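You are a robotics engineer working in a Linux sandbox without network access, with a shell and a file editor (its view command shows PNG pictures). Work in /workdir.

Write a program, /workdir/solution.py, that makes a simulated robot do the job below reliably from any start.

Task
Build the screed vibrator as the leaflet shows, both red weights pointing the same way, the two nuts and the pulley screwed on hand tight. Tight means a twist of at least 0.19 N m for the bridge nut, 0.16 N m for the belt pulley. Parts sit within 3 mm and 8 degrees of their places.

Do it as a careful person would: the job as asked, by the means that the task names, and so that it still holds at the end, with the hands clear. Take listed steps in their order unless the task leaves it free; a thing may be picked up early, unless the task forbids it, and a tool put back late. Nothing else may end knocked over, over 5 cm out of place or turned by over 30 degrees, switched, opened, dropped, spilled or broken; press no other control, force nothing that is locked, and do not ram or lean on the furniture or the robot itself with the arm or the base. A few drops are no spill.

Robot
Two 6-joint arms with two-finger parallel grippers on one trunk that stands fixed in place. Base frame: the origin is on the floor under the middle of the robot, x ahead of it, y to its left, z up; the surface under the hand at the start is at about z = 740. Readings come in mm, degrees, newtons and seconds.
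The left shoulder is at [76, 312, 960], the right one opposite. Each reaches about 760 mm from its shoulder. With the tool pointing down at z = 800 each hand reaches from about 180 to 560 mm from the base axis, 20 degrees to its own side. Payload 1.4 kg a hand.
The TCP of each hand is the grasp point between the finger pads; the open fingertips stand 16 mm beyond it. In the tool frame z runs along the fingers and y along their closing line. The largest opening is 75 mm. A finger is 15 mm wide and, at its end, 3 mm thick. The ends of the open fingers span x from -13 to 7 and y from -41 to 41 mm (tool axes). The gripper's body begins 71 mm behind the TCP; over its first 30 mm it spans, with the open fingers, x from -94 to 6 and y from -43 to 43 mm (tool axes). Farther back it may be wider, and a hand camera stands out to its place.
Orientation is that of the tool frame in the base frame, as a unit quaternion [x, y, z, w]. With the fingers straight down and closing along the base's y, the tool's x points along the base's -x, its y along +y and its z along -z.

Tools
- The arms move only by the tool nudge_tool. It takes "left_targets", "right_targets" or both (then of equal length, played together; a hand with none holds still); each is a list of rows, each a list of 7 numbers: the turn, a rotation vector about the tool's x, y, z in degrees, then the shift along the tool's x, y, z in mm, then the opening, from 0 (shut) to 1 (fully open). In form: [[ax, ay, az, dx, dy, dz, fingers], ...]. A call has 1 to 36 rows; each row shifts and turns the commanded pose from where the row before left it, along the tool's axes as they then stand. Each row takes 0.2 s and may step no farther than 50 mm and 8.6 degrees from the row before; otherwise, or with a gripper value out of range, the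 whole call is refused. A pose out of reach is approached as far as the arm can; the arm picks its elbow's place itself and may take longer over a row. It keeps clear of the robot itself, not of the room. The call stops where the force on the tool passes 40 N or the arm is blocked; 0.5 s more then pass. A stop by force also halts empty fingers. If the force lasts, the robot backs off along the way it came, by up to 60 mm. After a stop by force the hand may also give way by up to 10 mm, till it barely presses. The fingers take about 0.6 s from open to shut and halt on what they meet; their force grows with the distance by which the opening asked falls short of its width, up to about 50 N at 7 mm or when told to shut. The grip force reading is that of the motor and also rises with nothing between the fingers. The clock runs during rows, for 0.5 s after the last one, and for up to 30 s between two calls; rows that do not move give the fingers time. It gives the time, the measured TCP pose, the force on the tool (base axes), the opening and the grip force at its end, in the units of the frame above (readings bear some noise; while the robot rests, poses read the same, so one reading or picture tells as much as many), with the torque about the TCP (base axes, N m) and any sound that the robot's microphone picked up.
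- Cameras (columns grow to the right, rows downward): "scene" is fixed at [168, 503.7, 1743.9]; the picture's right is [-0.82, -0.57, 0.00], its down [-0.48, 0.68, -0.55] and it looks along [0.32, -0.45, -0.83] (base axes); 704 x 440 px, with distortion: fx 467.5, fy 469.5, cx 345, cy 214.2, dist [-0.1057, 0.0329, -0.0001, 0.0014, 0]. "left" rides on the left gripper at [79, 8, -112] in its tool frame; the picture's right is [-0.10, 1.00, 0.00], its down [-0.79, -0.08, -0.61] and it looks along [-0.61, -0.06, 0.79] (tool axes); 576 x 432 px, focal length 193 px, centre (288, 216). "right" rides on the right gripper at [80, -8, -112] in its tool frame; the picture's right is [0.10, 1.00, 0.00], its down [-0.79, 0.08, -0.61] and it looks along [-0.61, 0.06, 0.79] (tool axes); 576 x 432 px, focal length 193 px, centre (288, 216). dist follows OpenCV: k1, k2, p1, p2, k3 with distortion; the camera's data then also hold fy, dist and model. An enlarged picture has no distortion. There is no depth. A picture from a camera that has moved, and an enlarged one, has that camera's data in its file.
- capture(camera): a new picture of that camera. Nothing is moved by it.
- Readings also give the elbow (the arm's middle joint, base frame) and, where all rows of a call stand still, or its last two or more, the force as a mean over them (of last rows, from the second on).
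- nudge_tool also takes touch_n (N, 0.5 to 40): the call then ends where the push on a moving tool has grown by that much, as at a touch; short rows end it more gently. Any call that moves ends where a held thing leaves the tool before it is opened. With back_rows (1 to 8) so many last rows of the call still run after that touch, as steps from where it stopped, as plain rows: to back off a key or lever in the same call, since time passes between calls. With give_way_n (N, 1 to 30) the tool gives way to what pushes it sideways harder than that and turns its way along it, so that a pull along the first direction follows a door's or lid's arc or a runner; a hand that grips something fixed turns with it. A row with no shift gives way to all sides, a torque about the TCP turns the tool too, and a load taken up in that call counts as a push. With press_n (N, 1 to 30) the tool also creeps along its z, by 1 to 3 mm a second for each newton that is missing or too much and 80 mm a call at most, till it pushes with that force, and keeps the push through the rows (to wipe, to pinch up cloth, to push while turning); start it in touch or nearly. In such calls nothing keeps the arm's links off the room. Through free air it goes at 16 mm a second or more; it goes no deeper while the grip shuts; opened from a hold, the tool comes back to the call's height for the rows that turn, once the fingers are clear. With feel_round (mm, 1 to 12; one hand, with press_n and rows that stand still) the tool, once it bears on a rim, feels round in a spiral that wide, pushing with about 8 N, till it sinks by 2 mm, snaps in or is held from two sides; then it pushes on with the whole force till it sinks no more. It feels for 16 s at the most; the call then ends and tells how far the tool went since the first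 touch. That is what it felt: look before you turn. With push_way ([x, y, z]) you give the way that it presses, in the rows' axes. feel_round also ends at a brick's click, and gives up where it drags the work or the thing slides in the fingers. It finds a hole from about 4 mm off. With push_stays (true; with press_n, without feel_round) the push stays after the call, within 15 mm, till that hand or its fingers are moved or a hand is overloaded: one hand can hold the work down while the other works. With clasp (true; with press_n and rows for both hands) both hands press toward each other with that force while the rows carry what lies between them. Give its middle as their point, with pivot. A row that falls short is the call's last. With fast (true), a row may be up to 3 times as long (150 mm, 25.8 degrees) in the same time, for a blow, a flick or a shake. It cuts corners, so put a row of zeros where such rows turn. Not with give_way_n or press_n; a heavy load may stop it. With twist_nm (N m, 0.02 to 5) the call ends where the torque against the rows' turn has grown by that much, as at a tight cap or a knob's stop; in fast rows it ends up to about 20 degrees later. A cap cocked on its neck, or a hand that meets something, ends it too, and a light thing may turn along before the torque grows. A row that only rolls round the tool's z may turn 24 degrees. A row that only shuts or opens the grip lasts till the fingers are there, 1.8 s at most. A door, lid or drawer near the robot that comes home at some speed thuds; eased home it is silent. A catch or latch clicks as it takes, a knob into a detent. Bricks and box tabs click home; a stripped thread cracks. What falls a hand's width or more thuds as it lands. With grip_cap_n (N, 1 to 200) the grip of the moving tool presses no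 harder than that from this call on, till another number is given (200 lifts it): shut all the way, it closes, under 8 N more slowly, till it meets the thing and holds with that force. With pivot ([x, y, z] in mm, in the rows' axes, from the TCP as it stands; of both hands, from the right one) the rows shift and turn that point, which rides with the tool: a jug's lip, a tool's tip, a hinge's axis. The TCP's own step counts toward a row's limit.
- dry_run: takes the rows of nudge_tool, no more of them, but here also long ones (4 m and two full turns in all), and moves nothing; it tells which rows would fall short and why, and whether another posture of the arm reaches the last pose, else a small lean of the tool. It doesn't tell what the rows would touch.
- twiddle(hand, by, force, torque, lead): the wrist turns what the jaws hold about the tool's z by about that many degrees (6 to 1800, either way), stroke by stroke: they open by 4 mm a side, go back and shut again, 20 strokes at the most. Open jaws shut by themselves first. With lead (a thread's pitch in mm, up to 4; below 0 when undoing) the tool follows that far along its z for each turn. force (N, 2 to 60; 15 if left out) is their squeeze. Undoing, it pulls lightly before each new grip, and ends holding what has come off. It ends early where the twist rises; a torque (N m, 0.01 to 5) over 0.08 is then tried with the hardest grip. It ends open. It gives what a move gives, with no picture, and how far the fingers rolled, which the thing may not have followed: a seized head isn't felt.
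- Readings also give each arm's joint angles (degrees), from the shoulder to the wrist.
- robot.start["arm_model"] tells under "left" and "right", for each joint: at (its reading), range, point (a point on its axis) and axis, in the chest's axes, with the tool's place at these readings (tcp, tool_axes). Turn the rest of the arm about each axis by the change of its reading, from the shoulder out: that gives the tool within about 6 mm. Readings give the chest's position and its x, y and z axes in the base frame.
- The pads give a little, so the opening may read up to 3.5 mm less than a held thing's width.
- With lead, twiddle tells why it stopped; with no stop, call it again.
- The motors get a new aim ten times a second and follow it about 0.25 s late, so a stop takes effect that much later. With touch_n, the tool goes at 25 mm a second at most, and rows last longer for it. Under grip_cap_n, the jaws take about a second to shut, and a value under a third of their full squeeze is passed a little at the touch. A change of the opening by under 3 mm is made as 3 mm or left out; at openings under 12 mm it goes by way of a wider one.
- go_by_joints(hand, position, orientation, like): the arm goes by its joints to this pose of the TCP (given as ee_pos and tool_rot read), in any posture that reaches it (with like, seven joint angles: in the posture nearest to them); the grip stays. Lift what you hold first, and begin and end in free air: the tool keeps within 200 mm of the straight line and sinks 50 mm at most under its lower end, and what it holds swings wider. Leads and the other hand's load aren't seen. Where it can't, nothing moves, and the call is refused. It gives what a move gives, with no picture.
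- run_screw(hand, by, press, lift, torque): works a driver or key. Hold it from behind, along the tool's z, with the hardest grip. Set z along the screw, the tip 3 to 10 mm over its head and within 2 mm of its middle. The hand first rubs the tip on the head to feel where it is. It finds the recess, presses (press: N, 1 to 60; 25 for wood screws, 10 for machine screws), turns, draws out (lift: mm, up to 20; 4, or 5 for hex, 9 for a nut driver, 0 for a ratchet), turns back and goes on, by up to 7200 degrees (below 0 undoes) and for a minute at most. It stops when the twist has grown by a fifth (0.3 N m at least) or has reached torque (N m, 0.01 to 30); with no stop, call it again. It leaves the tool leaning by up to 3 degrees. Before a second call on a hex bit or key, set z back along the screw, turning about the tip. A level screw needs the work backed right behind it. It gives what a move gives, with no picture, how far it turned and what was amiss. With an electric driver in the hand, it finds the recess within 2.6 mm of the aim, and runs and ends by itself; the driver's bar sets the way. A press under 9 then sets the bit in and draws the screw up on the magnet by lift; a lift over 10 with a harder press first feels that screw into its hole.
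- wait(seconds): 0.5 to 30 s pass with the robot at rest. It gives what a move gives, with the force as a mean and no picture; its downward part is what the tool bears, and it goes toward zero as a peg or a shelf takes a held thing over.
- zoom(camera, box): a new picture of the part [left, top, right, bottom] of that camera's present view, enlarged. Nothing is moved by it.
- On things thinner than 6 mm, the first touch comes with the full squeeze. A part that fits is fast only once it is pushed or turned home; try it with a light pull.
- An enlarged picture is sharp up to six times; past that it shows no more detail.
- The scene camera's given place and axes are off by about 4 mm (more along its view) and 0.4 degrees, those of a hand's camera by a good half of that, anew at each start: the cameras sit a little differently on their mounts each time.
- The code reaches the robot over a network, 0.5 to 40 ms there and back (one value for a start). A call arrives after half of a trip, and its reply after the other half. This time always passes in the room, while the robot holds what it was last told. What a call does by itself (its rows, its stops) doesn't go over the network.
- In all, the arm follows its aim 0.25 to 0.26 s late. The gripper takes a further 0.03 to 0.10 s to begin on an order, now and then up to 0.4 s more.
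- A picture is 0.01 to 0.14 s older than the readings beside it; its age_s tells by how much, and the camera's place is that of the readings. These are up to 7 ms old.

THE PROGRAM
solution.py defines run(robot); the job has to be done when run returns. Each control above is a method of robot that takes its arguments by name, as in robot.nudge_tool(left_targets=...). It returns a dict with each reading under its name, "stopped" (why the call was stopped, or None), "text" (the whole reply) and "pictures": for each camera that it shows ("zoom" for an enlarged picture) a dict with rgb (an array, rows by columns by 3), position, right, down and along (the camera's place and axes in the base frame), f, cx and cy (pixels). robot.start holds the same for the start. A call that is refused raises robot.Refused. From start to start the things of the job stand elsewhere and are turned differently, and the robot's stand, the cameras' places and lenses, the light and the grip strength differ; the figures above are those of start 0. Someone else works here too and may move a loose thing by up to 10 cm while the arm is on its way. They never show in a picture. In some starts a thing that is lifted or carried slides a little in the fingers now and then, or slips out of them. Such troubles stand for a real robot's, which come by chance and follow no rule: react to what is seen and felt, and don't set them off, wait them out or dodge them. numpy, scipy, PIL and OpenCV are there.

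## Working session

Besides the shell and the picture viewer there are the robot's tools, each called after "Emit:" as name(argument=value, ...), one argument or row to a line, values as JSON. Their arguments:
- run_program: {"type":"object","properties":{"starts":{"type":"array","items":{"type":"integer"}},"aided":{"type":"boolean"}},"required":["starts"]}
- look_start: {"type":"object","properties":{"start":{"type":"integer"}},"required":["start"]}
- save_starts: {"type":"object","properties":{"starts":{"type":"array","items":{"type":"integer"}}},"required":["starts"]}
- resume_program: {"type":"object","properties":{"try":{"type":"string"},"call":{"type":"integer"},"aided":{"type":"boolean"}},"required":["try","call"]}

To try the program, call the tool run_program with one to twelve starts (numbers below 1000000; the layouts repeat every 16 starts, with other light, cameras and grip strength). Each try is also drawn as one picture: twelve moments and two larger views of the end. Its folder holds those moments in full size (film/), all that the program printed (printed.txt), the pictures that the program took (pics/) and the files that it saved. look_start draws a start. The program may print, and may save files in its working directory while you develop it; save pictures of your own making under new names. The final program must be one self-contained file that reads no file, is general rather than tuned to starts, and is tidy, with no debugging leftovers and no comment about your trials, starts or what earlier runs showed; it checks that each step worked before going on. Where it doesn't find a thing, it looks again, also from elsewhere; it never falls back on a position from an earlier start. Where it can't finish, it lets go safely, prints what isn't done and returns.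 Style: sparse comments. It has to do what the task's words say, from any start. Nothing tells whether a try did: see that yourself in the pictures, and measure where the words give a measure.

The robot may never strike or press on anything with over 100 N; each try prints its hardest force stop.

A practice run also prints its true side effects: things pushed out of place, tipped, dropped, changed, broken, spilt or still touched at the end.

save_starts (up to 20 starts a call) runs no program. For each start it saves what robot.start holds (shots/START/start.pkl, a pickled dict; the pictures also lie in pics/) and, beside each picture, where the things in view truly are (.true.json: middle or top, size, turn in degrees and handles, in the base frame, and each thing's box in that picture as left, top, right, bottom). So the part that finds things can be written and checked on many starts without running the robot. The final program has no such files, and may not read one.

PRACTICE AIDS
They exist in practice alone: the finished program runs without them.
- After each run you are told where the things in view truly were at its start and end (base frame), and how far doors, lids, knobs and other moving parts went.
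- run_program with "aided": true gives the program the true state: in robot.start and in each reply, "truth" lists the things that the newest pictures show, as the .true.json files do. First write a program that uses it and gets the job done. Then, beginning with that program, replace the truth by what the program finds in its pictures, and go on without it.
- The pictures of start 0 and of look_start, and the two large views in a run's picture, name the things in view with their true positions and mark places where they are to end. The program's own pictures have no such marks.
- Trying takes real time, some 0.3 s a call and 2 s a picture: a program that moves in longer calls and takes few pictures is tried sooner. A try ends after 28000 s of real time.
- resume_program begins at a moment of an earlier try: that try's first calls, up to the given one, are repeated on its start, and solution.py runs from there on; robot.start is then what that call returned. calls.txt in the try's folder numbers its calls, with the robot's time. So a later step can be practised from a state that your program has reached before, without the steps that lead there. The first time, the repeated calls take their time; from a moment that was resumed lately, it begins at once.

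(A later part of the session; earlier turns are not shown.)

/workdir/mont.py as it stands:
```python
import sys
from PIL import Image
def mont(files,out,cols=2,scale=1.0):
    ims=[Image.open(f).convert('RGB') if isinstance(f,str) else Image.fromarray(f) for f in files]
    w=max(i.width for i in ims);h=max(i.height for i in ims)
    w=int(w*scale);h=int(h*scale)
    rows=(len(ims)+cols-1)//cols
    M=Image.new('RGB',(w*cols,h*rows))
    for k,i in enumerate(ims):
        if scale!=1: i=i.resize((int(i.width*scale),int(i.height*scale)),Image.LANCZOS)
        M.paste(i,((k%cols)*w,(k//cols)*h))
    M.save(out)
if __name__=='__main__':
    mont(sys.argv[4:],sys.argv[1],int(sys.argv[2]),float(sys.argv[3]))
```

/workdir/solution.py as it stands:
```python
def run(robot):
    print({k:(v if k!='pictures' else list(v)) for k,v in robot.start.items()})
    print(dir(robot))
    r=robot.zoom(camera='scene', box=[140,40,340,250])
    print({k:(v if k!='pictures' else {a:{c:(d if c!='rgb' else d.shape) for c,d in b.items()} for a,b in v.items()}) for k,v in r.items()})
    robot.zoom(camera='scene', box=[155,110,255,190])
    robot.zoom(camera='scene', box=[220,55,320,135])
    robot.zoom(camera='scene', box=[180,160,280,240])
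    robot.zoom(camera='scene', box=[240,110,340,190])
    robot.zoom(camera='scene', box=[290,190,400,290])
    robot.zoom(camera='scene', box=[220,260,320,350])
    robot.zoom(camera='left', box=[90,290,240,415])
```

View /workdir/v/a.png

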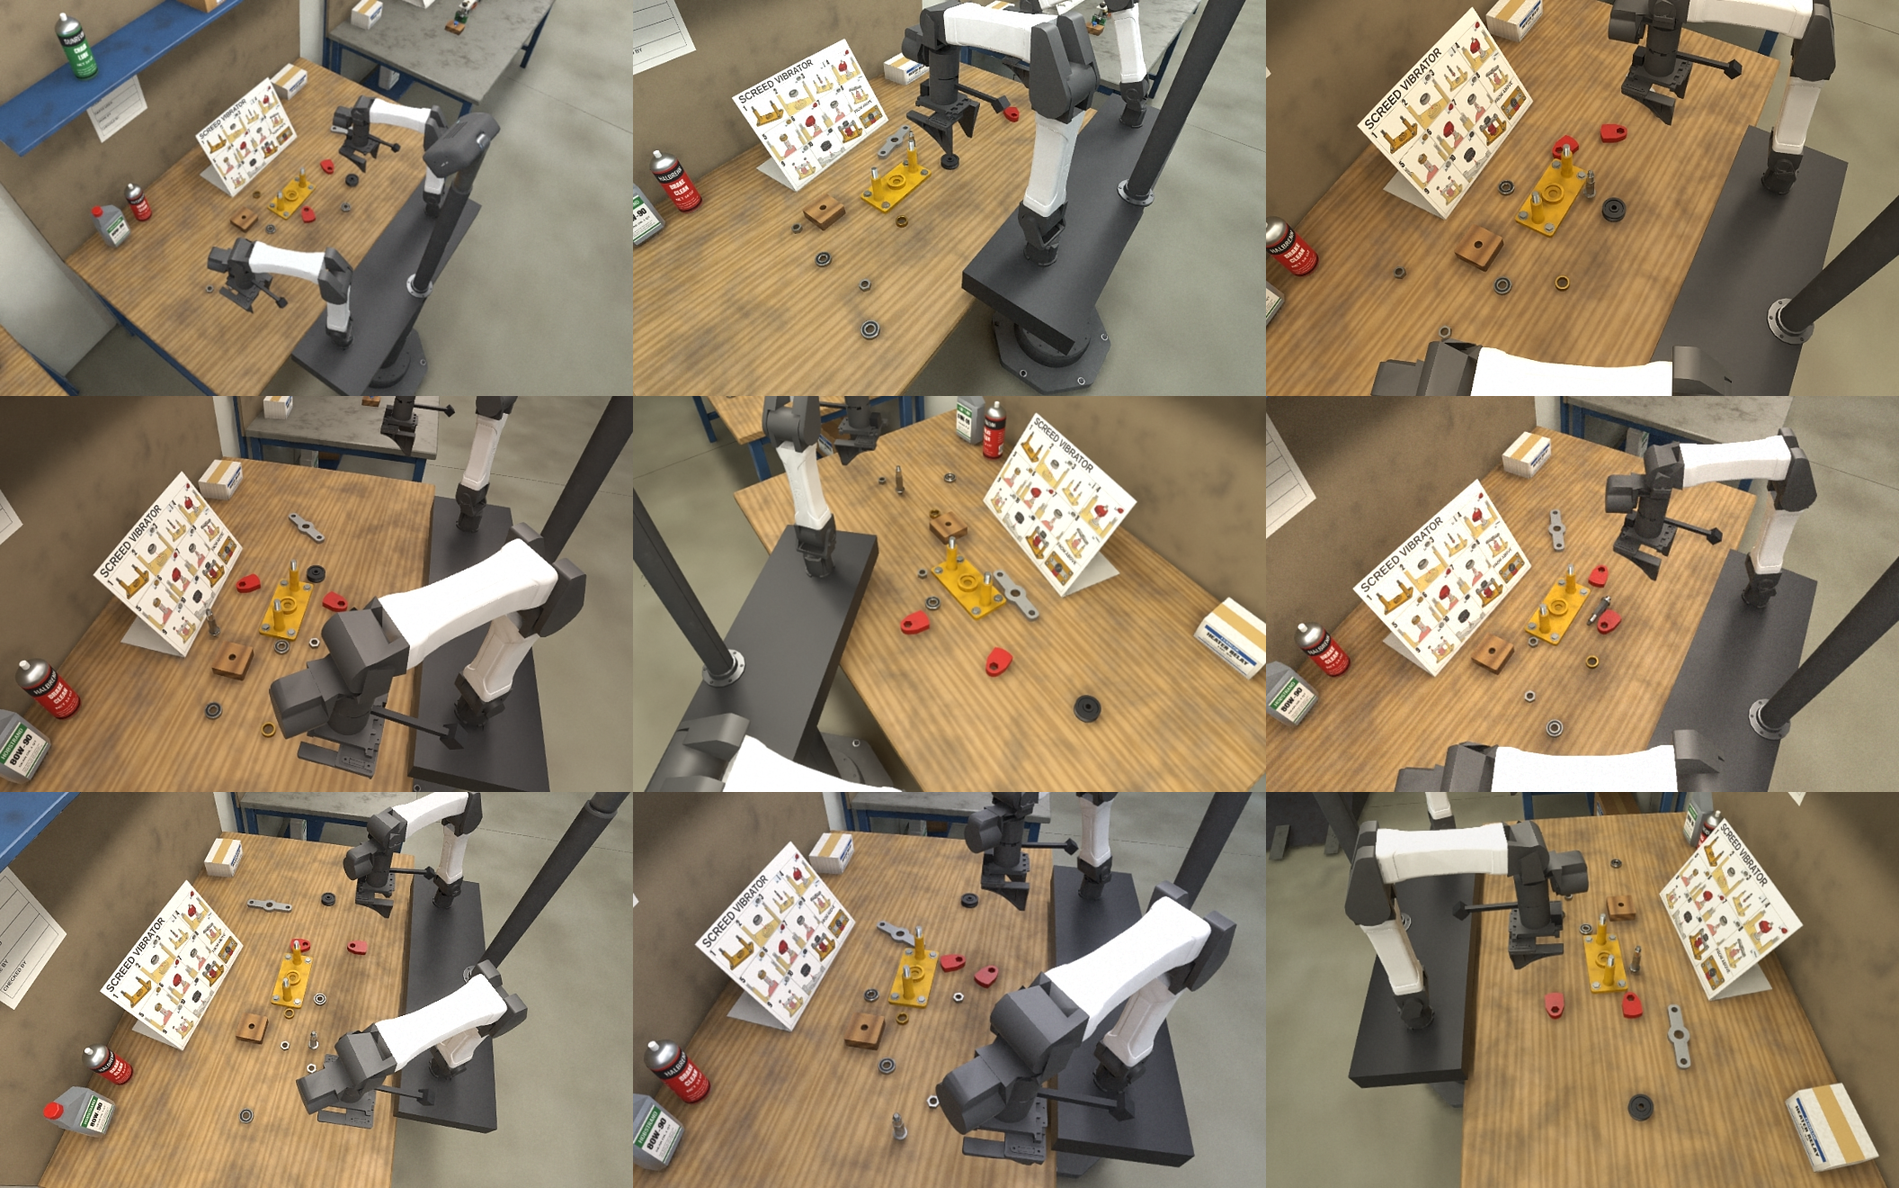

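View /workdir/v/b.png

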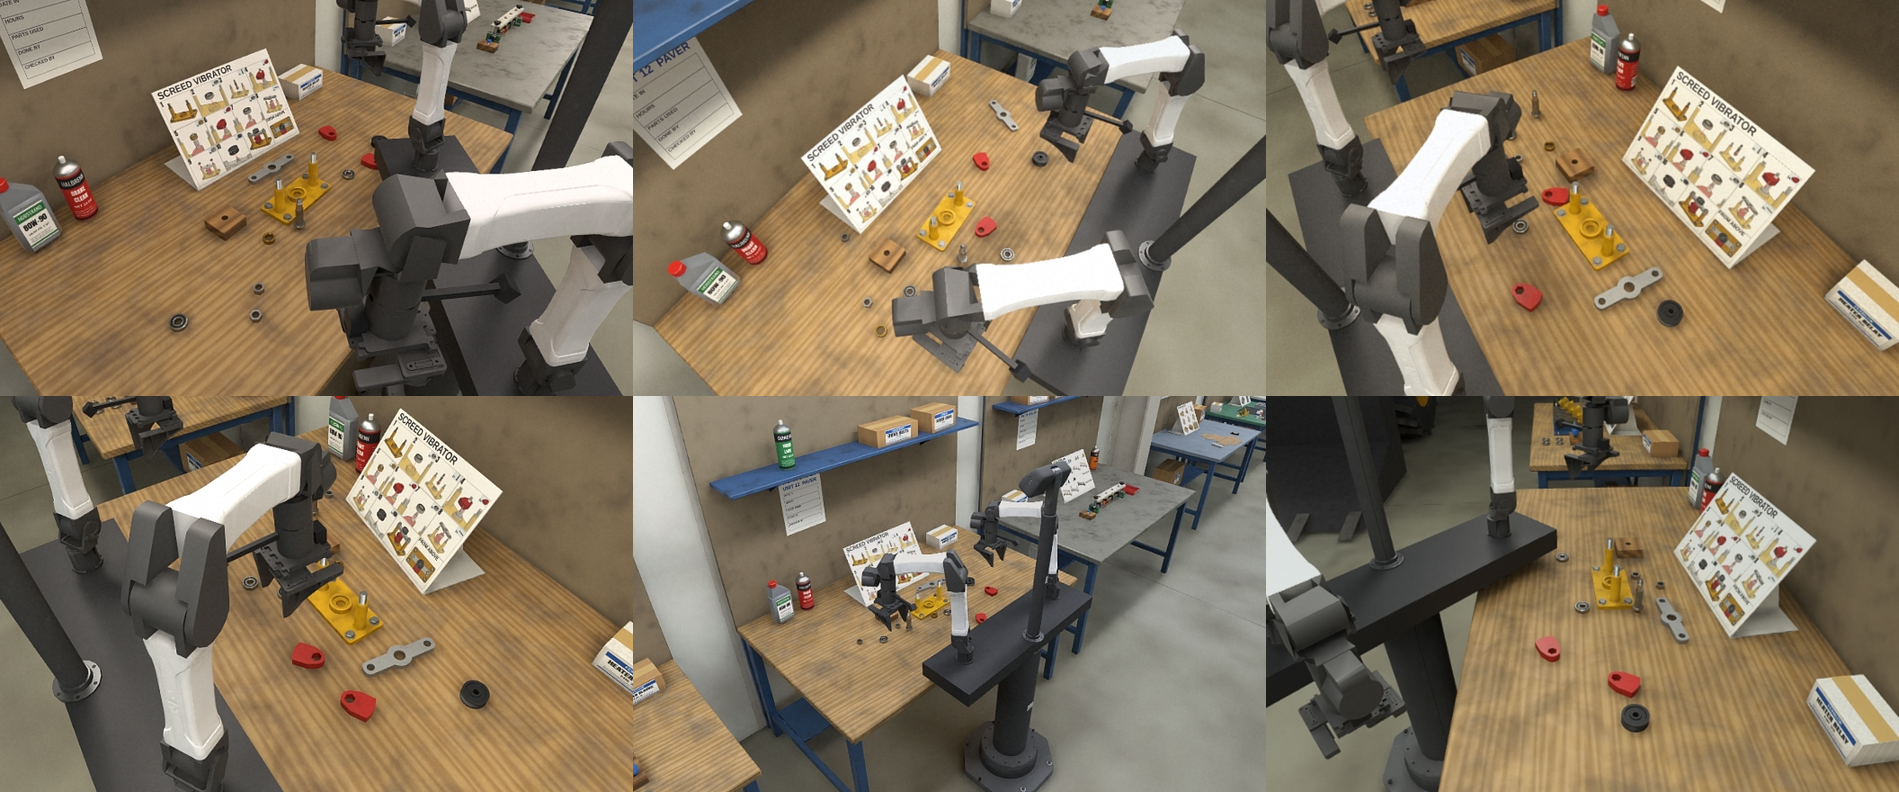

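```bash
cd /workdir; mkdir -p dev; cat > dev/explib.py <<'EOF'
import numpy as np, pickle, os, time
from scipy.spatial.transform import Rotation as Rot
np.set_printoptions(precision=2,suppress=True,linewidth=160)
LOG=[]
class Rec:
    def __init__(s,robot):
        s.r=robot; s.start=robot.start; s.Refused=robot.Refused; s.last=dict(robot.start)
        LOG.append(('start',{},s.strip(robot.start)))
    def strip(s,r):
        d={k:v for k,v in r.items() if k!='pictures'}
        d['pictures']={a:{c:x for c,x in b.items() if c!='rgb'} for a,b in r.get('pictures',{}).items()}
        return d
    def __getattr__(s,n):
        f=getattr(s.r,n)
        def g(**k):
            t=time.time(); r=f(**k); d=s.strip(r); d['real']=time.time()-t
            LOG.append((n,k,d))
            if 'left_ee_pos' in r or 'right_ee_pos' in r: s.last.update(r)
            return r
        return g
    def save(s):
        pickle.dump(LOG,open('log.pkl','wb'))
def pose(r,h):
    return np.array(r[h+'_ee_pos'],float),Rot.from_quat(r[h+'_tool_rot'])
def down(yaw,pitch=0,roll=0):
    return Rot.from_euler('z',yaw,degrees=True)*Rot.from_quat([0,1,0,0])*Rot.from_euler('yx',[pitch,roll],degrees=True)
def rows_between(p0,R0,p1,R1,g,step=30,turn=6,nmin=1):
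    rv=(R0.inv()*R1).as_rotvec(degrees=True)
    n=int(max(nmin,np.ceil(np.linalg.norm(p1-p0)/step),np.ceil(np.linalg.norm(rv)/turn)))
    rows=[];R=R0
    for i in range(n):
        rows.append([*(rv/n),*R.inv().apply((p1-p0)/n),g]); R=R*Rot.from_rotvec(rv/n,degrees=True)
    return [[float(x) for x in r] for r in rows]
EOF
cat > dev/e1.py <<'EOF'
def run(robot):
    print(os.getcwd(),os.listdir('.'),os.cpu_count())
    R=Rec(robot); h='right'
    def show(tag,r):
        p,Q=pose(r,h)
        print(tag,r['clock'],p,(Q*down(0).inv()).as_rotvec(degrees=True),r[h+'_joint angles'],r[h+'_ft_force'],r['stopped'],list(r['pictures']),round(LOG[-1][2]['real'],2))
    r=R.nudge_tool(right_targets=[[0,0,0,0,0,0,1]]); print(r['text']); show('zero',r)
    for i in range(2): show('zero',R.nudge_tool(right_targets=[[0,0,0,0,0,0,1]]))
    p,Q=pose(R.last,h)
    r=R.nudge_tool(right_targets=rows_between(p,Q,np.array([470,-60,950.]),down(0),1)); show('go',r)
    for i in range(3): show('zero',R.nudge_tool(right_targets=[[0,0,0,0,0,0,1]]))
    for ax in range(3):
        for sg,n in ((1,8),(-1,12),(1,4)):
            for i in range(n):
                row=[0,0,0,0,0,0,1]; row[3+ax]=sg*1.0
                show('ax%d %+d'%(ax,sg),R.nudge_tool(right_targets=[row]))
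    r=R.wait(seconds=2); show('wait',r); print(r['text'])
    r=R.capture(camera='right'); print(r['text'],r.keys(),LOG[-1][2]['real'])
    r=R.zoom(camera='right',box=[192,120,384,264]); print(r['text'],LOG[-1][2]['real'])
    r=R.dry_run(right_targets=[[0,0,0,-300,0,0,1],[0,0,0,-100,0,0,1]]); print(r['text'])
    R.save()
EOF
cat dev/explib.py dev/e1.py > solution.py
```

```text
(no output)
```

Emit:
run_program(
  starts=[0],
)

```text
start 0: the program ran to its end; ended at 60 s after 83 calls; force stops 0; side effects: none; picture: runs/003_start0/film.png
truly, at the start (base frame, mm): sealed bearing middle [527.0, 433.0, 746.0], turned -153.0 degrees; vibrator shaft middle [502.0, 280.0, 791.0], turned -90.0 degrees; eccentric weight middle [395.0, 4.0, 749.0], turned -145.0 degrees; brass spacer middle [337.0, 166.0, 746.0], turned -17.0 degrees; eccentric weight middle [433.0, -167.0, 749.0], turned 69.0 degrees; sealed bearing middle [712.0, 381.0, 746.0], turned 69.0 degrees; bearing bridge middle [572.0, -321.0, 747.0], turned 118.0 degrees; bridge nut middle [421.0, 115.0, 746.0], turned 77.0 degrees; bridge nut middle [514.0, 329.0, 746.0], turned 152.0 degrees; belt pulley middle [401.0, -424.0, 750.0], turned -50.0 degrees
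truly, at the end (base frame, mm): sealed bearing middle [527.0, 433.0, 746.0], turned -153.0 degrees; vibrator shaft middle [502.0, 280.0, 791.0], turned -90.0 degrees; eccentric weight middle [395.0, 4.0, 749.0], turned -145.0 degrees; brass spacer middle [337.0, 166.0, 746.0], turned -17.0 degrees; eccentric weight middle [433.0, -167.0, 749.0], turned 69.0 degrees; sealed bearing middle [712.0, 381.0, 746.0], turned 69.0 degrees; bearing bridge middle [572.0, -321.0, 747.0], turned 118.0 degrees; bridge nut middle [421.0, 115.0, 746.0], turned 77.0 degrees; bridge nut middle [514.0, 329.0, 746.0], turned 152.0 degrees; belt pulley middle [401.0, -424.0, 750.0], turned -50.0 degrees; shaft block middle [600.0, 250.0, 755.0], turned -90.0 degrees
86.1, 90.0, 32.0] [-2.3, -1.8, -2.6] None [] 0.31
ax2 -1 51.5 [386.6 -69.4 980.1] [ 1.15 -1.83 -0.11] [31.9, 37.5, 0.0, 54.3, 86.1, 90.0, 32.0] [-9.5, -6.4, -4.5] None [] 0.5
ax2 -1 52.2 [385.9 -69.  980.7] [ 1.15 -1.83  0.  ] [32.0, 37.5, 0.0, 54.3, 86.1, 90.0, 32.0] [-5.8, -3.2, -5.6] None [] 0.31
ax2 -1 52.9 [386.5 -69.5 980.6] [ 1.15 -1.83 -0.11] [31.9, 37.5, 0.0, 54.3, 86.1, 90.0, 32.0] [-0.5, 0.0, -1.2] None [] 0.32
ax2 -1 53.7 [386.3 -69.1 980.6] [ 1.15 -1.83 -0.11] [32.0, 37.5, 0.0, 54.3, 86.1, 90.0, 32.0] [-0.8, -1.2, -1.1] None [] 0.32
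ax2 -1 54.4 [387.3 -68.9 981.8] [ 1.26 -2.06 -0.11] [31.9, 37.5, 0.0, 54.0, 86.1, 90.0, 32.0] [-2.0, -1.1, -1.7] None [] 0.32
ax2 -1 55.1 [386.7 -68.8 980.8] [ 1.15 -1.95 -0.11] [32.0, 37.5, 0.0, 54.2, 86.0, 90.0, 32.0] [4.3, 2.5, 2.8] None [] 0.32
ax2 +1 55.8 [386.4 -68.9 980.9] [ 1.15 -1.95 -0.11] [32.0, 37.5, 0.0, 54.2, 86.1, 90.0, 32.0] [2.0, 1.2, -0.1] None [] 0.31
ax2 +1 56.5 [386.5 -69.1 980.7] [ 1.15 -1.95 -0.11] [31.9, 37.5, 0.0, 54.2, 86.1, 90.0, 32.0] [0.5, -0.1, -1.3] None [] 0.49
ax2 +1 57.2 [386.3 -68.7 980.8] [ 1.26 -1.95  0.  ] [32.0, 37.5, 0.0, 54.2, 86.1, 90.0, 32.0] [1.7, 0.7, -0.1] None [] 0.31
ax2 +1 58.0 [385.8 -69.4 979.6] [ 1.03 -1.6  -0.11] [31.9, 37.5, 0.0, 54.4, 86.1, 90.0, 32.0] [-7.7, -5.6, -5.3] None [] 0.32
wait 60.5 [385.8 -69.3 979.8] [ 1.03 -1.72 -0.11] [31.9, 37.5, 0.0, 54.5, 86.1, 90.0, 32.0] [-0.6, -1.1, -0.3] None [] 0.98
clock: 60.5
left_ee_pos: [243.3, 484.9, 1008.3]
left_tool_rot: [-0.001, 1.0, 0.009, 0.001]
left_ft_force: [0.4, 0.7, -0.5]
left_mean force: [0.0, 0.16, -0.08]
left_torque: [-0.01, 0.04, 0.02]
left_opening: 75.0
left_gripper_force: 0.0
left_joint angles: [-38.7, 4.1, 0.0, 93.9, 81.2, 90.8, -38.6]
left_elbow: [90.1, 323.9, 1223.0]
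right_ee_pos: [385.8, -69.3, 979.8]
right_tool_rot: [0.001, 1.0, 0.009, 0.015]
right_ft_force: [-0.6, -1.1, -0.3]
right_mean force: [-0.94, -0.48, -1.09]
right_torque: [0.07, -0.11, 0.01]
right_opening: 75.0
right_gripper_force: 0.1
right_joint angles: [31.9, 37.5, 0.0, 54.5, 86.1, 90.0, 32.0]
right_elbow: [213.1, -204.1, 1170.0]
chest position: [0.0, 0.0, 960.0]
chest axes: [[1.0, 0.0, 0.0], [0.0, 1.0, 0.0], [0.0, 0.0, 1.0]]
taken dict_keys(['stopped', 'text', 'taken', 'pictures']) 0.754094123840332
3.00 times; it has an f, cx and cy of its own 0.6281313896179199
right hand would fall short: row 1, 2 (row 1: joint 4 at its end (1 is at the shoulder); short by 297.0 mm and 0.0 degrees; no clear posture reaches the last pose from here)
```

```bash
cd /workdir; ls runs/002*; cat runs/002*/printed.txt
```

```text
ls: cannot access 'runs/002*': No such file or directory
cat: 'runs/002*/printed.txt': No such file or directory
```

```bash
cd /workdir; ls runs runs/003*; cut -c1-200 runs/003*/printed.txt | head -110
```

```text
runs:
001_start0
003_start0

runs/003_start0:
calls.txt
film
film.png
log.pkl
pics
printed.txt
solution.py
/workdir/runs/003_start0 ['.link', 'solution.py', 'printed.txt', 'pics'] 2
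clock: 0.8
left_ee_pos: [243.2, 485.0, 1008.3]
left_tool_rot: [-0.001, 1.0, 0.009, 0.001]
left_ft_force: [1.2, 0.5, -0.4]
left_mean force: [0.3, -0.13, -0.22]
left_torque: [0.0, 0.0, 0.0]
left_opening: 75.0
left_gripper_force: 0.0
left_joint angles: [-38.7, 4.1, 0.0, 93.9, 81.2, 90.8, -38.6]
left_elbow: [90.1, 323.9, 1223.0]
right_ee_pos: [258.5, -88.9, 1028.7]
right_tool_rot: [-0.001, 1.0, 0.002, 0.003]
right_ft_force: [-0.8, 0.9, 0.3]
right_mean force: [0.41, 0.18, 0.03]
right_torque: [-0.01, -0.01, -0.02]
right_opening: 75.0
right_gripper_force: 0.0
right_joint angles: [41.1, 11.6, 0.0, 80.6, 87.4, 90.1, 40.9]
right_elbow: [114.9, -252.1, 1219.1]
right joints allow a turn about the tool's z of: [70.0, -170.0]
chest position: [0.0, 0.0, 960.0]
chest axes: [[1.0, 0.0, 0.0], [0.0, 1.0, 0.0], [0.0, 0.0, 1.0]]
zero 0.8 [ 258.5  -88.9 1028.7] [ 0.23 -0.34  0.11] [41.1, 11.6, 0.0, 80.6, 87.4, 90.1, 40.9] [-0.8, 0.9, 0.3] None [] 0.39
zero 1.5 [ 258.5  -88.9 1028.7] [ 0.23 -0.34  0.11] [41.1, 11.6, 0.0, 80.6, 87.4, 90.1, 40.9] [0.8, -0.7, 0.6] None [] 0.33
zero 2.2 [ 258.5  -88.9 1028.7] [ 0.23 -0.34  0.11] [41.1, 11.6, 0.0, 80.6, 87.4, 90.1, 40.9] [0.0, -0.1, 0.1] None [] 0.34
go 3.7 [384.9 -69.3 982.4] [ 1.15 -1.95  0.  ] [32.1, 37.0, 0.0, 54.5, 86.1, 90.2, 32.0] [-6.5, -3.1, -3.8] None [] 0.7
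zero 4.4 [384.8 -69.  982.6] [ 1.15 -2.06  0.  ] [32.1, 37.0, 0.0, 54.5, 86.1, 90.2, 32.1] [-3.2, -1.6, -1.9] None [] 0.34
zero 5.1 [384.8 -69.  982.6] [ 1.15 -2.06  0.  ] [32.1, 37.0, 0.0, 54.5, 86.1, 90.2, 32.1] [-3.3, -1.0, -2.2] None [] 0.32
zero 5.9 [384.8 -69.  982.6] [ 1.15 -2.06  0.  ] [32.1, 37.0, 0.0, 54.5, 86.1, 90.2, 32.1] [-3.4, -1.5, -2.9] None [] 0.56
ax0 +1 6.6 [384.9 -69.  982.6] [ 1.15 -2.06  0.  ] [32.1, 37.0, 0.0, 54.5, 86.1, 90.2, 32.1] [-2.7, -1.9, -1.6] None [] 0.31
ax0 +1 7.3 [384.6 -69.4 981.8] [ 1.03 -1.83  0.  ] [32.1, 37.1, 0.0, 54.6, 86.2, 90.2, 32.1] [-5.7, -3.7, -3.5] None [] 0.32
ax0 +1 8.0 [383.9 -69.1 981.5] [ 0.92 -1.83  0.11] [32.2, 37.0, 0.0, 54.8, 86.2, 90.2, 32.1] [1.6, 0.8, 0.3] None [] 0.32
ax0 +1 8.7 [381.8 -70.2 979.1] [ 0.57 -1.26  0.11] [32.2, 37.0, 0.0, 55.4, 86.2, 90.2, 32.1] [2.1, 1.0, 0.1] None [] 0.32
ax0 +1 9.5 [379.1 -71.2 978.2] [ 0.34 -0.92  0.23] [32.3, 36.7, 0.0, 56.2, 86.2, 90.2, 32.1] [-2.0, -0.9, -1.5] None [] 0.35
ax0 +1 10.3 [378.6 -71.1 978.8] [ 0.34 -0.92  0.23] [32.3, 36.5, 0.0, 56.4, 86.1, 90.2, 32.1] [9.7, 6.0, 2.8] None [] 0.32
ax0 +1 11.0 [378.4 -71.9 978.3] [ 0.34 -0.8   0.11] [32.3, 36.5, 0.0, 56.5, 86.2, 90.2, 32.1] [2.1, 1.2, 0.2] None [] 0.5
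ax0 +1 11.7 [376.6 -72.3 979.1] [ 0.23 -0.57  0.23] [32.4, 36.1, 0.0, 57.0, 86.2, 90.2, 32.2] [3.5, 0.6, 0.6] None [] 0.32
ax0 -1 12.4 [376.3 -73.  978.9] [ 0.23 -0.57  0.11] [32.3, 36.2, 0.0, 57.0, 86.3, 90.2, 32.1] [-6.0, -4.2, -4.9] None [] 0.33
ax0 -1 13.1 [377.6 -71.4 980.4] [ 0.46 -1.03  0.23] [32.4, 36.1, 0.0, 56.7, 86.1, 90.2, 32.2] [8.3, 4.1, 2.4] None [] 0.3
ax0 -1 14.0 [378.9 -70.6 981.8] [ 0.69 -1.38  0.23] [32.4, 36.1, 0.0, 56.2, 86.1, 90.2, 32.2] [7.9, 4.4, 3.6] None [] 0.38
ax0 -1 14.8 [380.5 -71.2 981.7] [ 0.69 -1.38  0.  ] [32.2, 36.4, 0.0, 55.9, 86.2, 90.2, 32.1] [-4.1, -2.2, -2.2] None [] 0.31
ax0 -1 15.5 [381.3 -69.8 981.3] [ 0.8  -1.49  0.11] [32.3, 36.7, 0.0, 55.5, 86.2, 90.2, 32.2] [-0.7, -0.1, -2.6] None [] 0.3
ax0 -1 16.2 [383.  -69.8 981.2] [ 0.92 -1.72  0.  ] [32.2, 36.9, 0.0, 55.1, 86.1, 90.2, 32.1] [-4.4, -2.0, -1.4] None [] 0.55
ax0 -1 16.9 [385.  -69.1 981.6] [ 1.03 -1.95  0.  ] [32.1, 37.1, 0.0, 54.6, 86.1, 90.2, 32.1] [-4.2, -1.9, -2.3] None [] 0.32
ax0 -1 17.6 [386.4 -69.  980.7] [ 1.03 -1.95  0.  ] [32.0, 37.5, 0.0, 54.2, 86.1, 90.2, 32.0] [-8.9, -4.7, -4.7] None [] 0.32
ax0 -1 18.3 [388.2 -67.3 981.2] [ 1.26 -2.29  0.11] [32.1, 37.8, 0.0, 53.6, 86.1, 90.2, 32.0] [3.7, 2.3, 0.6] None [] 0.32
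ax0 -1 19.1 [388.5 -68.1 981.1] [ 1.26 -2.29  0.  ] [31.9, 37.8, 0.0, 53.6, 86.1, 90.2, 31.9] [-3.1, -2.5, -1.9] None [] 0.32
ax0 -1 19.8 [390.5 -67.4 980.8] [ 1.26 -2.41  0.  ] [31.9, 38.1, 0.0, 53.1, 86.0, 90.2, 31.9] [-5.9, -3.6, -3.9] None [] 0.34
ax0 -1 20.6 [389.7 -69.  978.7] [ 1.26 -1.95 -0.23] [31.7, 38.1, 0.0, 53.6, 86.1, 90.0, 31.8] [-7.2, -4.4, -4.2] None [] 0.38
ax0 +1 21.3 [388.9 -68.8 978.5] [ 1.15 -1.83 -0.11] [31.8, 38.1, 0.0, 53.7, 86.1, 90.0, 31.9] [1.7, 1.9, 1.3] None [] 0.56
ax0 +1 22.0 [388.9 -68.8 978.4] [ 1.15 -1.83 -0.11] [31.8, 38.1, 0.0, 53.7, 86.1, 90.0, 31.9] [1.3, 1.7, -0.3] None [] 0.33
ax0 +1 22.7 [386.6 -69.9 977.3] [ 0.8  -1.38 -0.11] [31.9, 37.9, 0.0, 54.4, 86.1, 90.0, 31.9] [3.0, 1.3, -0.2] None [] 0.33
ax0 +1 23.4 [385.4 -70.  977.3] [ 0.8  -1.26  0.  ] [31.9, 37.8, 0.0, 54.6, 86.1, 90.0, 31.9] [-0.4, -1.4, -0.8] None [] 0.32
ax1 +1 24.2 [385.3 -69.9 977.1] [ 0.8  -1.26  0.  ] [32.0, 37.8, 0.0, 54.6, 86.1, 90.0, 31.9] [-1.5, -1.0, -1.9] None [] 0.34
ax1 +1 24.9 [385.8 -68.7 978.3] [ 0.92 -1.49  0.  ] [32.0, 37.7, 0.0, 54.4, 86.1, 90.0, 32.1] [-0.3, -0.2, -2.0] None [] 0.33
ax1 +1 25.6 [385.7 -67.5 978.7] [ 1.03 -1.6   0.  ] [32.1, 37.8, 0.0, 54.2, 86.1, 90.0, 32.1] [-2.0, -2.1, -1.9] None [] 0.32
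ax1 +1 26.3 [387.2 -65.7 981. ] [ 1.37 -2.18 -0.11] [32.3, 37.8, 0.0, 53.6, 86.0, 90.0, 32.3] [3.4, 1.5, 2.9] None [] 0.52
ax1 +1 27.0 [387.2 -65.8 980.8] [ 1.26 -2.06  0.  ] [32.2, 37.8, 0.0, 53.6, 86.1, 90.0, 32.3] [-0.3, -0.4, -1.1] None [] 0.32
ax1 +1 27.8 [386.3 -63.7 981. ] [ 1.37 -2.18  0.  ] [32.5, 37.9, 0.0, 53.4, 86.1, 90.0, 32.6] [-4.2, -3.4, -2.2] None [] 0.31
ax1 +1 28.5 [386.4 -63.6 980.3] [ 1.26 -2.06  0.  ] [32.6, 38.0, 0.0, 53.5, 86.1, 90.0, 32.6] [-3.1, -2.8, -1.7] None [] 0.32
ax1 +1 29.2 [386.8 -61.4 979.7] [ 1.37 -2.18  0.  ] [32.8, 38.3, 0.0, 53.0, 86.1, 90.0, 32.8] [-7.5, -5.4, -5.0] None [] 0.31
ax1 -1 29.9 [387.2 -61.8 980. ] [ 1.37 -2.29 -0.11] [32.7, 38.3, 0.0, 53.0, 86.1, 90.0, 32.7] [0.0, 0.0, -0.4] None [] 0.3
ax1 -1 30.6 [387.4 -62.  980. ] [ 1.37 -2.29 -0.11] [32.6, 38.3, 0.0, 53.0, 86.1, 90.0, 32.7] [0.1, 0.3, 0.0] None [] 0.32
ax1 -1 31.3 [388.2 -63.1 979.8] [ 1.37 -2.29 -0.23] [32.5, 38.3, 0.0, 53.0, 86.1, 90.0, 32.7] [-2.3, 0.0, -0.3] None [] 0.54
ax1 -1 32.0 [386.7 -64.1 978. ] [ 1.15 -1.95 -0.23] [32.5, 38.2, 0.0, 53.5, 86.0, 90.0, 32.6] [6.0, 3.4, 1.4] None [] 0.35
ax1 -1 32.8 [386.4 -64.  977.8] [ 1.15 -1.83 -0.23] [32.5, 38.3, 0.0, 53.5, 86.1, 90.0, 32.7] [1.9, 0.7, 0.5] None [] 0.36
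ax1 -1 33.5 [386.3 -65.4 977.9] [ 1.03 -1.72 -0.23] [32.4, 38.2, 0.0, 53.8, 86.1, 90.0, 32.5] [2.1, 2.3, 0.0] None [] 0.36
ax1 -1 34.2 [386.9 -66.2 977.7] [ 1.03 -1.72 -0.23] [32.2, 38.2, 0.0, 53.8, 86.1, 90.0, 32.4] [0.8, 0.2, -0.1] None [] 0.36
ax1 -1 34.9 [385.9 -68.2 977.8] [ 0.92 -1.49 -0.23] [32.1, 37.9, 0.0, 54.3, 86.1, 90.0, 32.3] [2.2, 1.7, 1.0] None [] 0.37
ax1 -1 35.6 [384.4 -69.5 977.6] [ 0.8  -1.15 -0.11] [32.0, 37.6, 0.0, 54.8, 86.1, 90.0, 32.1] [-6.6, -4.0, -4.4] None [] 0.36
ax1 -1 36.4 [385.  -70.1 977.6] [ 0.8  -1.26 -0.23] [31.9, 37.6, 0.0, 54.8, 86.1, 90.0, 32.1] [0.4, -0.3, -1.5] None [] 0.56
ax1 -1 37.1 [385.6 -71.  977.8] [ 0.8  -1.26 -0.23] [31.8, 37.6, 0.0, 54.8, 86.1, 90.0, 32.0] [1.9, 1.3, 1.1] None [] 0.36
ax1 -1 37.8 [384.2 -72.  978.3] [ 0.69 -1.15 -0.23] [31.8, 37.3, 0.0, 55.2, 86.1, 90.0, 32.0] [1.5, 2.1, 0.5] None [] 0.34
ax1 +1 38.5 [384.5 -71.7 978.7] [ 0.8  -1.26 -0.23] [31.8, 37.3, 0.0, 55.1, 86.1, 90.0, 32.0] [-3.6, -0.8, -3.3] None [] 0.33
ax1 +1 39.2 [384.4 -71.5 978.9] [ 0.8  -1.26 -0.23] [31.8, 37.3, 0.0, 55.1, 86.1, 90.0, 32.0] [1.5, 0.3, -1.5] None [] 0.33
ax1 +1 39.9 [384.7 -70.2 979.9] [ 0.92 -1.6  -0.11] [31.9, 37.3, 0.0, 54.8, 86.1, 90.0, 32.0] [-1.5, -0.7, -0.7] None [] 0.33
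ax1 +1 40.6 [384.7 -70.2 979.9] [ 0.92 -1.6  -0.11] [31.9, 37.3, 0.0, 54.8, 86.1, 90.0, 32.0] [-1.9, -0.7, -1.6] None [] 0.31
ax2 +1 41.4 [384.8 -70.2 979.9] [ 0.92 -1.6  -0.11] [31.9, 37.3, 0.0, 54.8, 86.1, 90.0, 32.0] [-2.3, -1.5, -1.7] None [] 0.56
ax2 +1 42.1 [385.  -70.3 979.9] [ 1.03 -1.6  -0.11] [31.9, 37.3, 0.0, 54.8, 86.1, 90.0, 32.0] [-0.3, -0.4, 1.1] None [] 0.34
ax2 +1 42.8 [383.7 -70.4 978.1] [ 0.8  -1.26 -0.11] [32.0, 37.3, 0.0, 55.2, 86.0, 90.0, 32.0] [1.5, 0.5, 0.3] None [] 0.34
ax2 +1 43.5 [382.8 -71.5 976.3] [ 0.57 -0.92 -0.11] [31.9, 37.3, 0.0, 55.7, 86.0, 90.0, 32.0] [1.8, 0.9, 0.5] None [] 0.34
ax2 +1 44.2 [382.9 -71.5 976.1] [ 0.57 -0.92 -0.11] [31.9, 37.3, 0.0, 55.7, 86.0, 90.0, 32.0] [1.6, 0.2, -0.2] None [] 0.32
ax2 +1 45.0 [381.4 -71.5 974.6] [ 0.34 -0.57  0.  ] [32.0, 37.3, 0.0, 56.1, 85.9, 90.0, 32.0] [3.4, 2.2, 1.0] None [] 0.33
ax2 +1 45.7 [380.7 -72.4 972.3] [ 0.11 -0.34 -0.11] [32.0, 37.3, 0.0, 56.7, 85.7, 90.0, 32.0] [1.8, 1.2, 0.9] None [] 0.33
ax2 +1 46.4 [380.3 -71.8 972.4] [ 0.23 -0.34  0.  ] [32.1, 37.3, 0.0, 56.7, 85.6, 90.0, 32.1] [7.4, 4.3, 1.8] None [] 0.53
ax2 -1 47.1 [380.7 -72.4 972.1] [ 0.11 -0.34  0.  ] [32.0, 37.3, 0.0, 56.7, 85.7, 90.0, 32.0] [1.3, 0.9, 0.8] None [] 0.32
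ax2 -1 47.8 [381.1 -72.5 973. ] [ 0.23 -0.34 -0.11] [32.0, 37.3, 0.0, 56.5, 85.8, 90.0, 32.0] [-2.2, -1.8, -2.0] None [] 0.32
ax2 -1 48.5 [381.3 -72.5 973.1] [ 0.23 -0.34 -0.11] [31.9, 37.3, 0.0, 56.5, 85.8, 90.0, 32.0] [0.5, 0.7, 0.0] None [] 0.32
ax2 -1 49.4 [380.9 -71.2 975.3] [ 0.46 -0.46  0.11] [32.1, 37.3, 0.0, 55.9, 86.1, 90.0, 32.0] [-9.6, -5.7, -5.6] None [] 0.36
ax2 -1 50.1 [383.5 -70.7 978. ] [ 0.69 -1.26  0.  ] [32.0, 37.3, 0.0, 55.3, 86.1, 90.0, 32.0] [-3.3, -1.5, -2.3] None [] 0.31
ax2 -1 50.8 [384.2 -70.  979.2] [ 0.92 -1.49  0.  ] [32.0, 37.3, 0.0, 54.9, 86.1, 90.0, 32.0] [-2.3, -1.8, -2.6] None [] 0.31
ax2 -1 51.5 [386.6 -69.4 980.1] [ 1.15 -1.83 -0.11] [31.9, 37.5, 0.0, 54.3, 86.1, 90.0, 32.0] [-9.5, -6.4, -4.5] None [] 0.5
ax2 -1 52.2 [385.9 -69.  980.7] [ 1.15 -1.83  0.  ] [32.0, 37.5, 0.0, 54.3, 86.1, 90.0, 32.0] [-5.8, -3.2, -5.6] None [] 0.31
ax2 -1 52.9 [386.5 -69.5 980.6] [ 1.15 -1.83 -0.11] [31.9, 37.5, 0.0, 54.3, 86.1, 90.0, 32.0] [-0.5, 0.0, -1.2] None [] 0.32
ax2 -1 53.7 [386.3 -69.1 980.6] [ 1.15 -1.83 -0.11] [32.0, 37.5, 0.0, 54.3, 86.1, 90.0, 32.0] [-0.8, -1.2, -1.1] None [] 0.32
ax2 -1 54.4 [387.3 -68.9 981.8] [ 1.26 -2.06 -0.11] [31.9, 37.5, 0.0, 54.0, 86.1, 90.0, 32.0] [-2.0, -1.1, -1.7] None [] 0.32
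ax2 -1 55.1 [386.7 -68.8 980.8] [ 1.15 -1.95 -0.11] [32.0, 37.5, 0.0, 54.2, 86.0, 90.0, 32.0] [4.3, 2.5, 2.8] None [] 0.32
ax2 +1 55.8 [386.4 -68.9 980.9] [ 1.15 -1.95 -0.11] [32.0, 37.5, 0.0, 54.2, 86.1, 90.0, 32.0] [2.0, 1.2, -0.1] None [] 0.31
ax2 +1 56.5 [386.5 -69.1 980.7] [ 1.15 -1.95 -0.11] [31.9, 37.5, 0.0, 54.2, 86.1, 90.0, 32.0] [0.5, -0.1, -1.3] None [] 0.49
ax2 +1 57.2 [386.3 -68.7 980.8] [ 1.26 -1.95  0.  ] [32.0, 37.5, 0.0, 54.2, 86.1, 90.0, 32.0] [1.7, 0.7, -0.1] None [] 0.31
ax2 +1 58.0 [385.8 -69.4 979.6] [ 1.03 -1.6  -0.11] [31.9, 37.5, 0.0, 54.4, 86.1, 90.0, 32.0] [-7.7, -5.6, -5.3] None [] 0.32
wait 60.5 [385.8 -69.3 979.8] [ 1.03 -1.72 -0.11] [31.9, 37.5, 0.0, 54.5, 86.1, 90.0, 32.0] [-0.6, -1.1, -0.3] None [] 0.98
clock: 60.5
left_ee_pos: [243.3, 484.9, 1008.3]
left_tool_rot: [-0.001, 1.0, 0.009, 0.001]
left_ft_force: [0.4, 0.7, -0.5]
left_mean force: [0.0, 0.16, -0.08]
left_torque: [-0.01, 0.04, 0.02]
left_opening: 75.0
```

```bash
cd /workdir; cat > dev/kin0.py <<'EOF'
import numpy as np, pickle
from scipy.spatial.transform import Rotation as Rot
np.set_printoptions(precision=2,suppress=True,linewidth=160)
def zero_model(m):
    at=np.array(m['at']);P=np.array(m['point']);A=np.array(m['axis'])
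    idx=[0,1,3,4,5,6]
    R=np.eye(3);t=np.zeros(3);pts=[];axs=[]
    for i in idx:
        p=R@P[i]+t;a=R@A[i];a/=np.linalg.norm(a)
        pts.append(p);axs.append(a)
        Ri=Rot.from_rotvec(-a*at[i],degrees=True).as_matrix()
        R=Ri@R;t=Ri@(t-p)+p
    return np.array(pts),np.array(axs),R@np.array(m['tcp'])+t,R@np.array(m['tool_axes']).T
if __name__=='__main__':
    L=pickle.load(open('runs/003_start0/log.pkl','rb'))
    print(L[4][2]['text'][:900])
    for s in (0,2,5):
        d=pickle.load(open(f'shots/{s}/start.pkl','rb'))
        for h in ('left','right'):
            P,A,t,R=zero_model(d['arm_model'][h]);print(s,h);print(np.c_[P,A]);print(t,R.ravel())
EOF
python3 dev/kin0.py
```

```text
clock: 3.7
left_ee_pos: [243.3, 484.9, 1008.3]
left_tool_rot: [-0.001, 1.0, 0.009, 0.001]
left_ft_force: [-0.3, 0.3, 0.1]
left_torque: [-0.01, -0.03, -0.02]
left_opening: 75.0
left_gripper_force: 0.2
left_joint angles: [-38.7, 4.1, 0.0, 93.9, 81.2, 90.8, -38.6]
left_elbow: [90.1, 323.9, 1223.0]
right_ee_pos: [384.9, -69.3, 982.4]
right_tool_rot: [0.0, 1.0, 0.01, 0.017]
right_ft_force: [-6.5, -3.1, -3.8]
right_torque: [0.07, -0.19, -0.06]
right_opening: 75.0
right_gripper_force: 0.1
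right_joint angles: [32.1, 37.0, 0.0, 54.5, 86.1, 90.2, 32.0]
right_elbow: [212.0, -204.9, 1171.0]
right hand out of reach, approached as far as the arm can: row 5 (row 5: joint 4 at its end (1 is at the shoulder); short by 10.0 mm and 0.0 degrees)
right joints allow a turn about the tool's z of: [80.0, -10.0]
chest position: [0.0, 0.0, 960.0]
chest axes: [[1.0, 0.0, 0.0], [0.0, 1.0, 0.0], [0.0, 0.0, 1.0]]
0 left
[[ 60.   300.   -40.9    0.     0.    -1.  ]
 [ 79.99 299.99   0.    -0.     1.     0.  ]
 [ 80.01 300.   263.97  -0.     1.     0.  ]
 [ 20.03 299.96 508.98  -0.     1.     0.  ]
 [-19.41 299.99 583.    -1.    -0.     0.  ]
 [ 20.02 264.69 583.01  -0.     1.     0.  ]]
[ 64.05 133.75 583.02] [ 1.  0.  0.  0. -0. -1. -0.  1. -0.]
0 right
[[  60.   -300.    -40.9     0.      0.      1.  ]
 [  80.06 -299.97   -0.      0.      1.      0.  ]
 [  79.99 -300.    263.95    0.      1.      0.  ]
 [  19.96 -299.97  508.95    0.      1.      0.  ]
 [ -19.57 -299.97  582.93    1.     -0.     -0.  ]
 [  19.94 -264.65  582.91    0.      1.     -0.  ]]
[  63.92 -133.6   582.92] [ 1. -0.  0. -0. -0.  1. -0. -1. -0.]
2 left
[[ 60.   300.   -40.9    0.     0.    -1.  ]
 [ 80.04 299.98   0.     0.     1.     0.  ]
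 [ 80.06 299.99 263.99   0.     1.     0.  ]
 [ 20.05 299.93 508.91   0.     1.     0.  ]
 [-19.48 300.02 582.92  -1.     0.    -0.  ]
 [ 20.03 264.73 582.91   0.     1.    -0.  ]]
[ 64.06 133.67 582.95] [ 1. -0. -0.  0.  0. -1.  0.  1.  0.]
2 right
[[  60.   -300.    -40.9     0.      0.      1.  ]
 [  80.   -299.98    0.      0.      1.      0.  ]
 [  79.93 -300.02  264.01    0.      1.     -0.  ]
 [  19.89 -300.    509.07    0.      1.     -0.  ]
 [ -19.59 -299.95  583.11    1.     -0.      0.  ]
 [  19.89 -264.68  583.14    0.      1.     -0.  ]]
[  63.89 -133.67  583.17] [ 1.  0.  0. -0. -0.  1.  0. -1. -0.]
5 left
[[ 60.   300.   -40.9    0.     0.    -1.  ]
 [ 80.   299.96   0.     0.     1.     0.  ]
 [ 79.99 299.98 263.96   0.     1.    -0.  ]
 [ 19.95 299.92 508.96   0.     1.     0.  ]
 [-19.58 300.04 583.02  -1.     0.     0.  ]
 [ 19.93 264.81 582.98  -0.     1.     0.  ]]
[ 63.89 133.82 583.01] [ 1. -0.  0.  0. -0. -1. -0.  1. -0.]
5 right
[[  60.   -300.    -40.9     0.      0.      1.  ]
 [  80.   -299.97    0.     -0.      1.      0.  ]
 [  79.99 -299.99  263.96   -0.      1.     -0.  ]
 [  19.91 -299.94  508.96   -0.      1.      0.  ]
 [ -19.59 -299.97  582.92    1.      0.      0.  ]
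 [  19.94 -264.63  582.91   -0.      1.      0.  ]]
[  63.92 -133.6   582.93] [ 1.  0. -0. -0.  0.  1.  0. -1.  0.]
```

```bash
cd /workdir
cat > dev/cam0.py <<'EOF'
import numpy as np, cv2
def project(c,P):
    P=np.asarray(P,float)
    M=np.array([c['right'],c['down'],c['along']],float)
    X=(P-np.array(c['position']))@M.T
    x=X[...,0]/X[...,2];y=X[...,1]/X[...,2]
    if 'dist' in c:
        k1,k2,p1,p2,k3=c['dist'];r2=x*x+y*y;g=1+r2*(k1+r2*(k2+r2*k3))
        x,y=x*g+2*p1*x*y+p2*(r2+2*x*x),y*g+p1*(r2+2*y*y)+2*p2*x*y
    return np.stack([c['f']*x+c['cx'],c.get('fy',c['f'])*y+c['cy']],-1)
def ortho(c,img,x0,x1,y0,y1,z,res):
    xs=np.arange(x1,x0,-res);ys=np.arange(y1,y0,-res)
    X,Y=np.meshgrid(xs,ys,indexing='ij')
    uv=project(c,np.stack([X,Y,np.full_like(X,z)],-1)).astype(np.float32)
    return cv2.remap(img,uv[...,0]-.5,uv[...,1]-.5,cv2.INTER_CUBIC)
EOF
python3 - <<'EOF'
import sys;sys.path.insert(0,'dev')
from cam0 import *
import pickle
from mont import mont
ims=[]
for s in range(16):
    d=pickle.load(open(f'shots/{s}/start.pkl','rb'));c=d['pictures']['scene']
    im=ortho(c,c['rgb'],0,1000,-900,900,750.,4.)
    for y in (300,-300):
        for r in (490,600,670): cv2.circle(im,(int((900-y)/4),int((1000-60)/4)),int(r/4),(0,255,255),1)
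    hsv=cv2.cvtColor(im,cv2.COLOR_RGB2HSV)
    m=((hsv[...,1]>190)&(hsv[...,0]>15)&(hsv[...,0]<30)&(hsv[...,2]>100)).astype(np.uint8)
    m=cv2.morphologyEx(m,cv2.MORPH_CLOSE,np.ones((3,3)))
    n,l,st,ce=cv2.connectedComponentsWithStats(m)
    if n>1:
        k=1+np.argmax(st[1:,4]);x,y=1000-4*ce[k][1],900-4*ce[k][0];print(s,round(x),round(y),st[k,4],round(np.hypot(x-60,y-300)),round(np.hypot(x-60,y+300)))
    cv2.putText(im,str(s),(5,20),0,0.7,(255,255,255),2)
    ims.append(im)
mont(ims,'v/a.png',4)
EOF
```

```text
0 498 46 976 506 558
1 586 -107 966 665 560
2 518 247 1247 461 713
3 521 -99 1113 610 503
4 512 50 1025 517 572
5 393 401 1174 348 776
6 511 -91 1032 597 497
7 529 39 623 537 579
8 527 54 299 528 586
9 523 -85 879 602 510
10 398 -352 1206 734 342
11 520 144 688 486 639
12 511 -41 1102 565 520
13 522 -53 1045 581 524
14 526 44 1156 532 580
15 361 455 939 339 813
```

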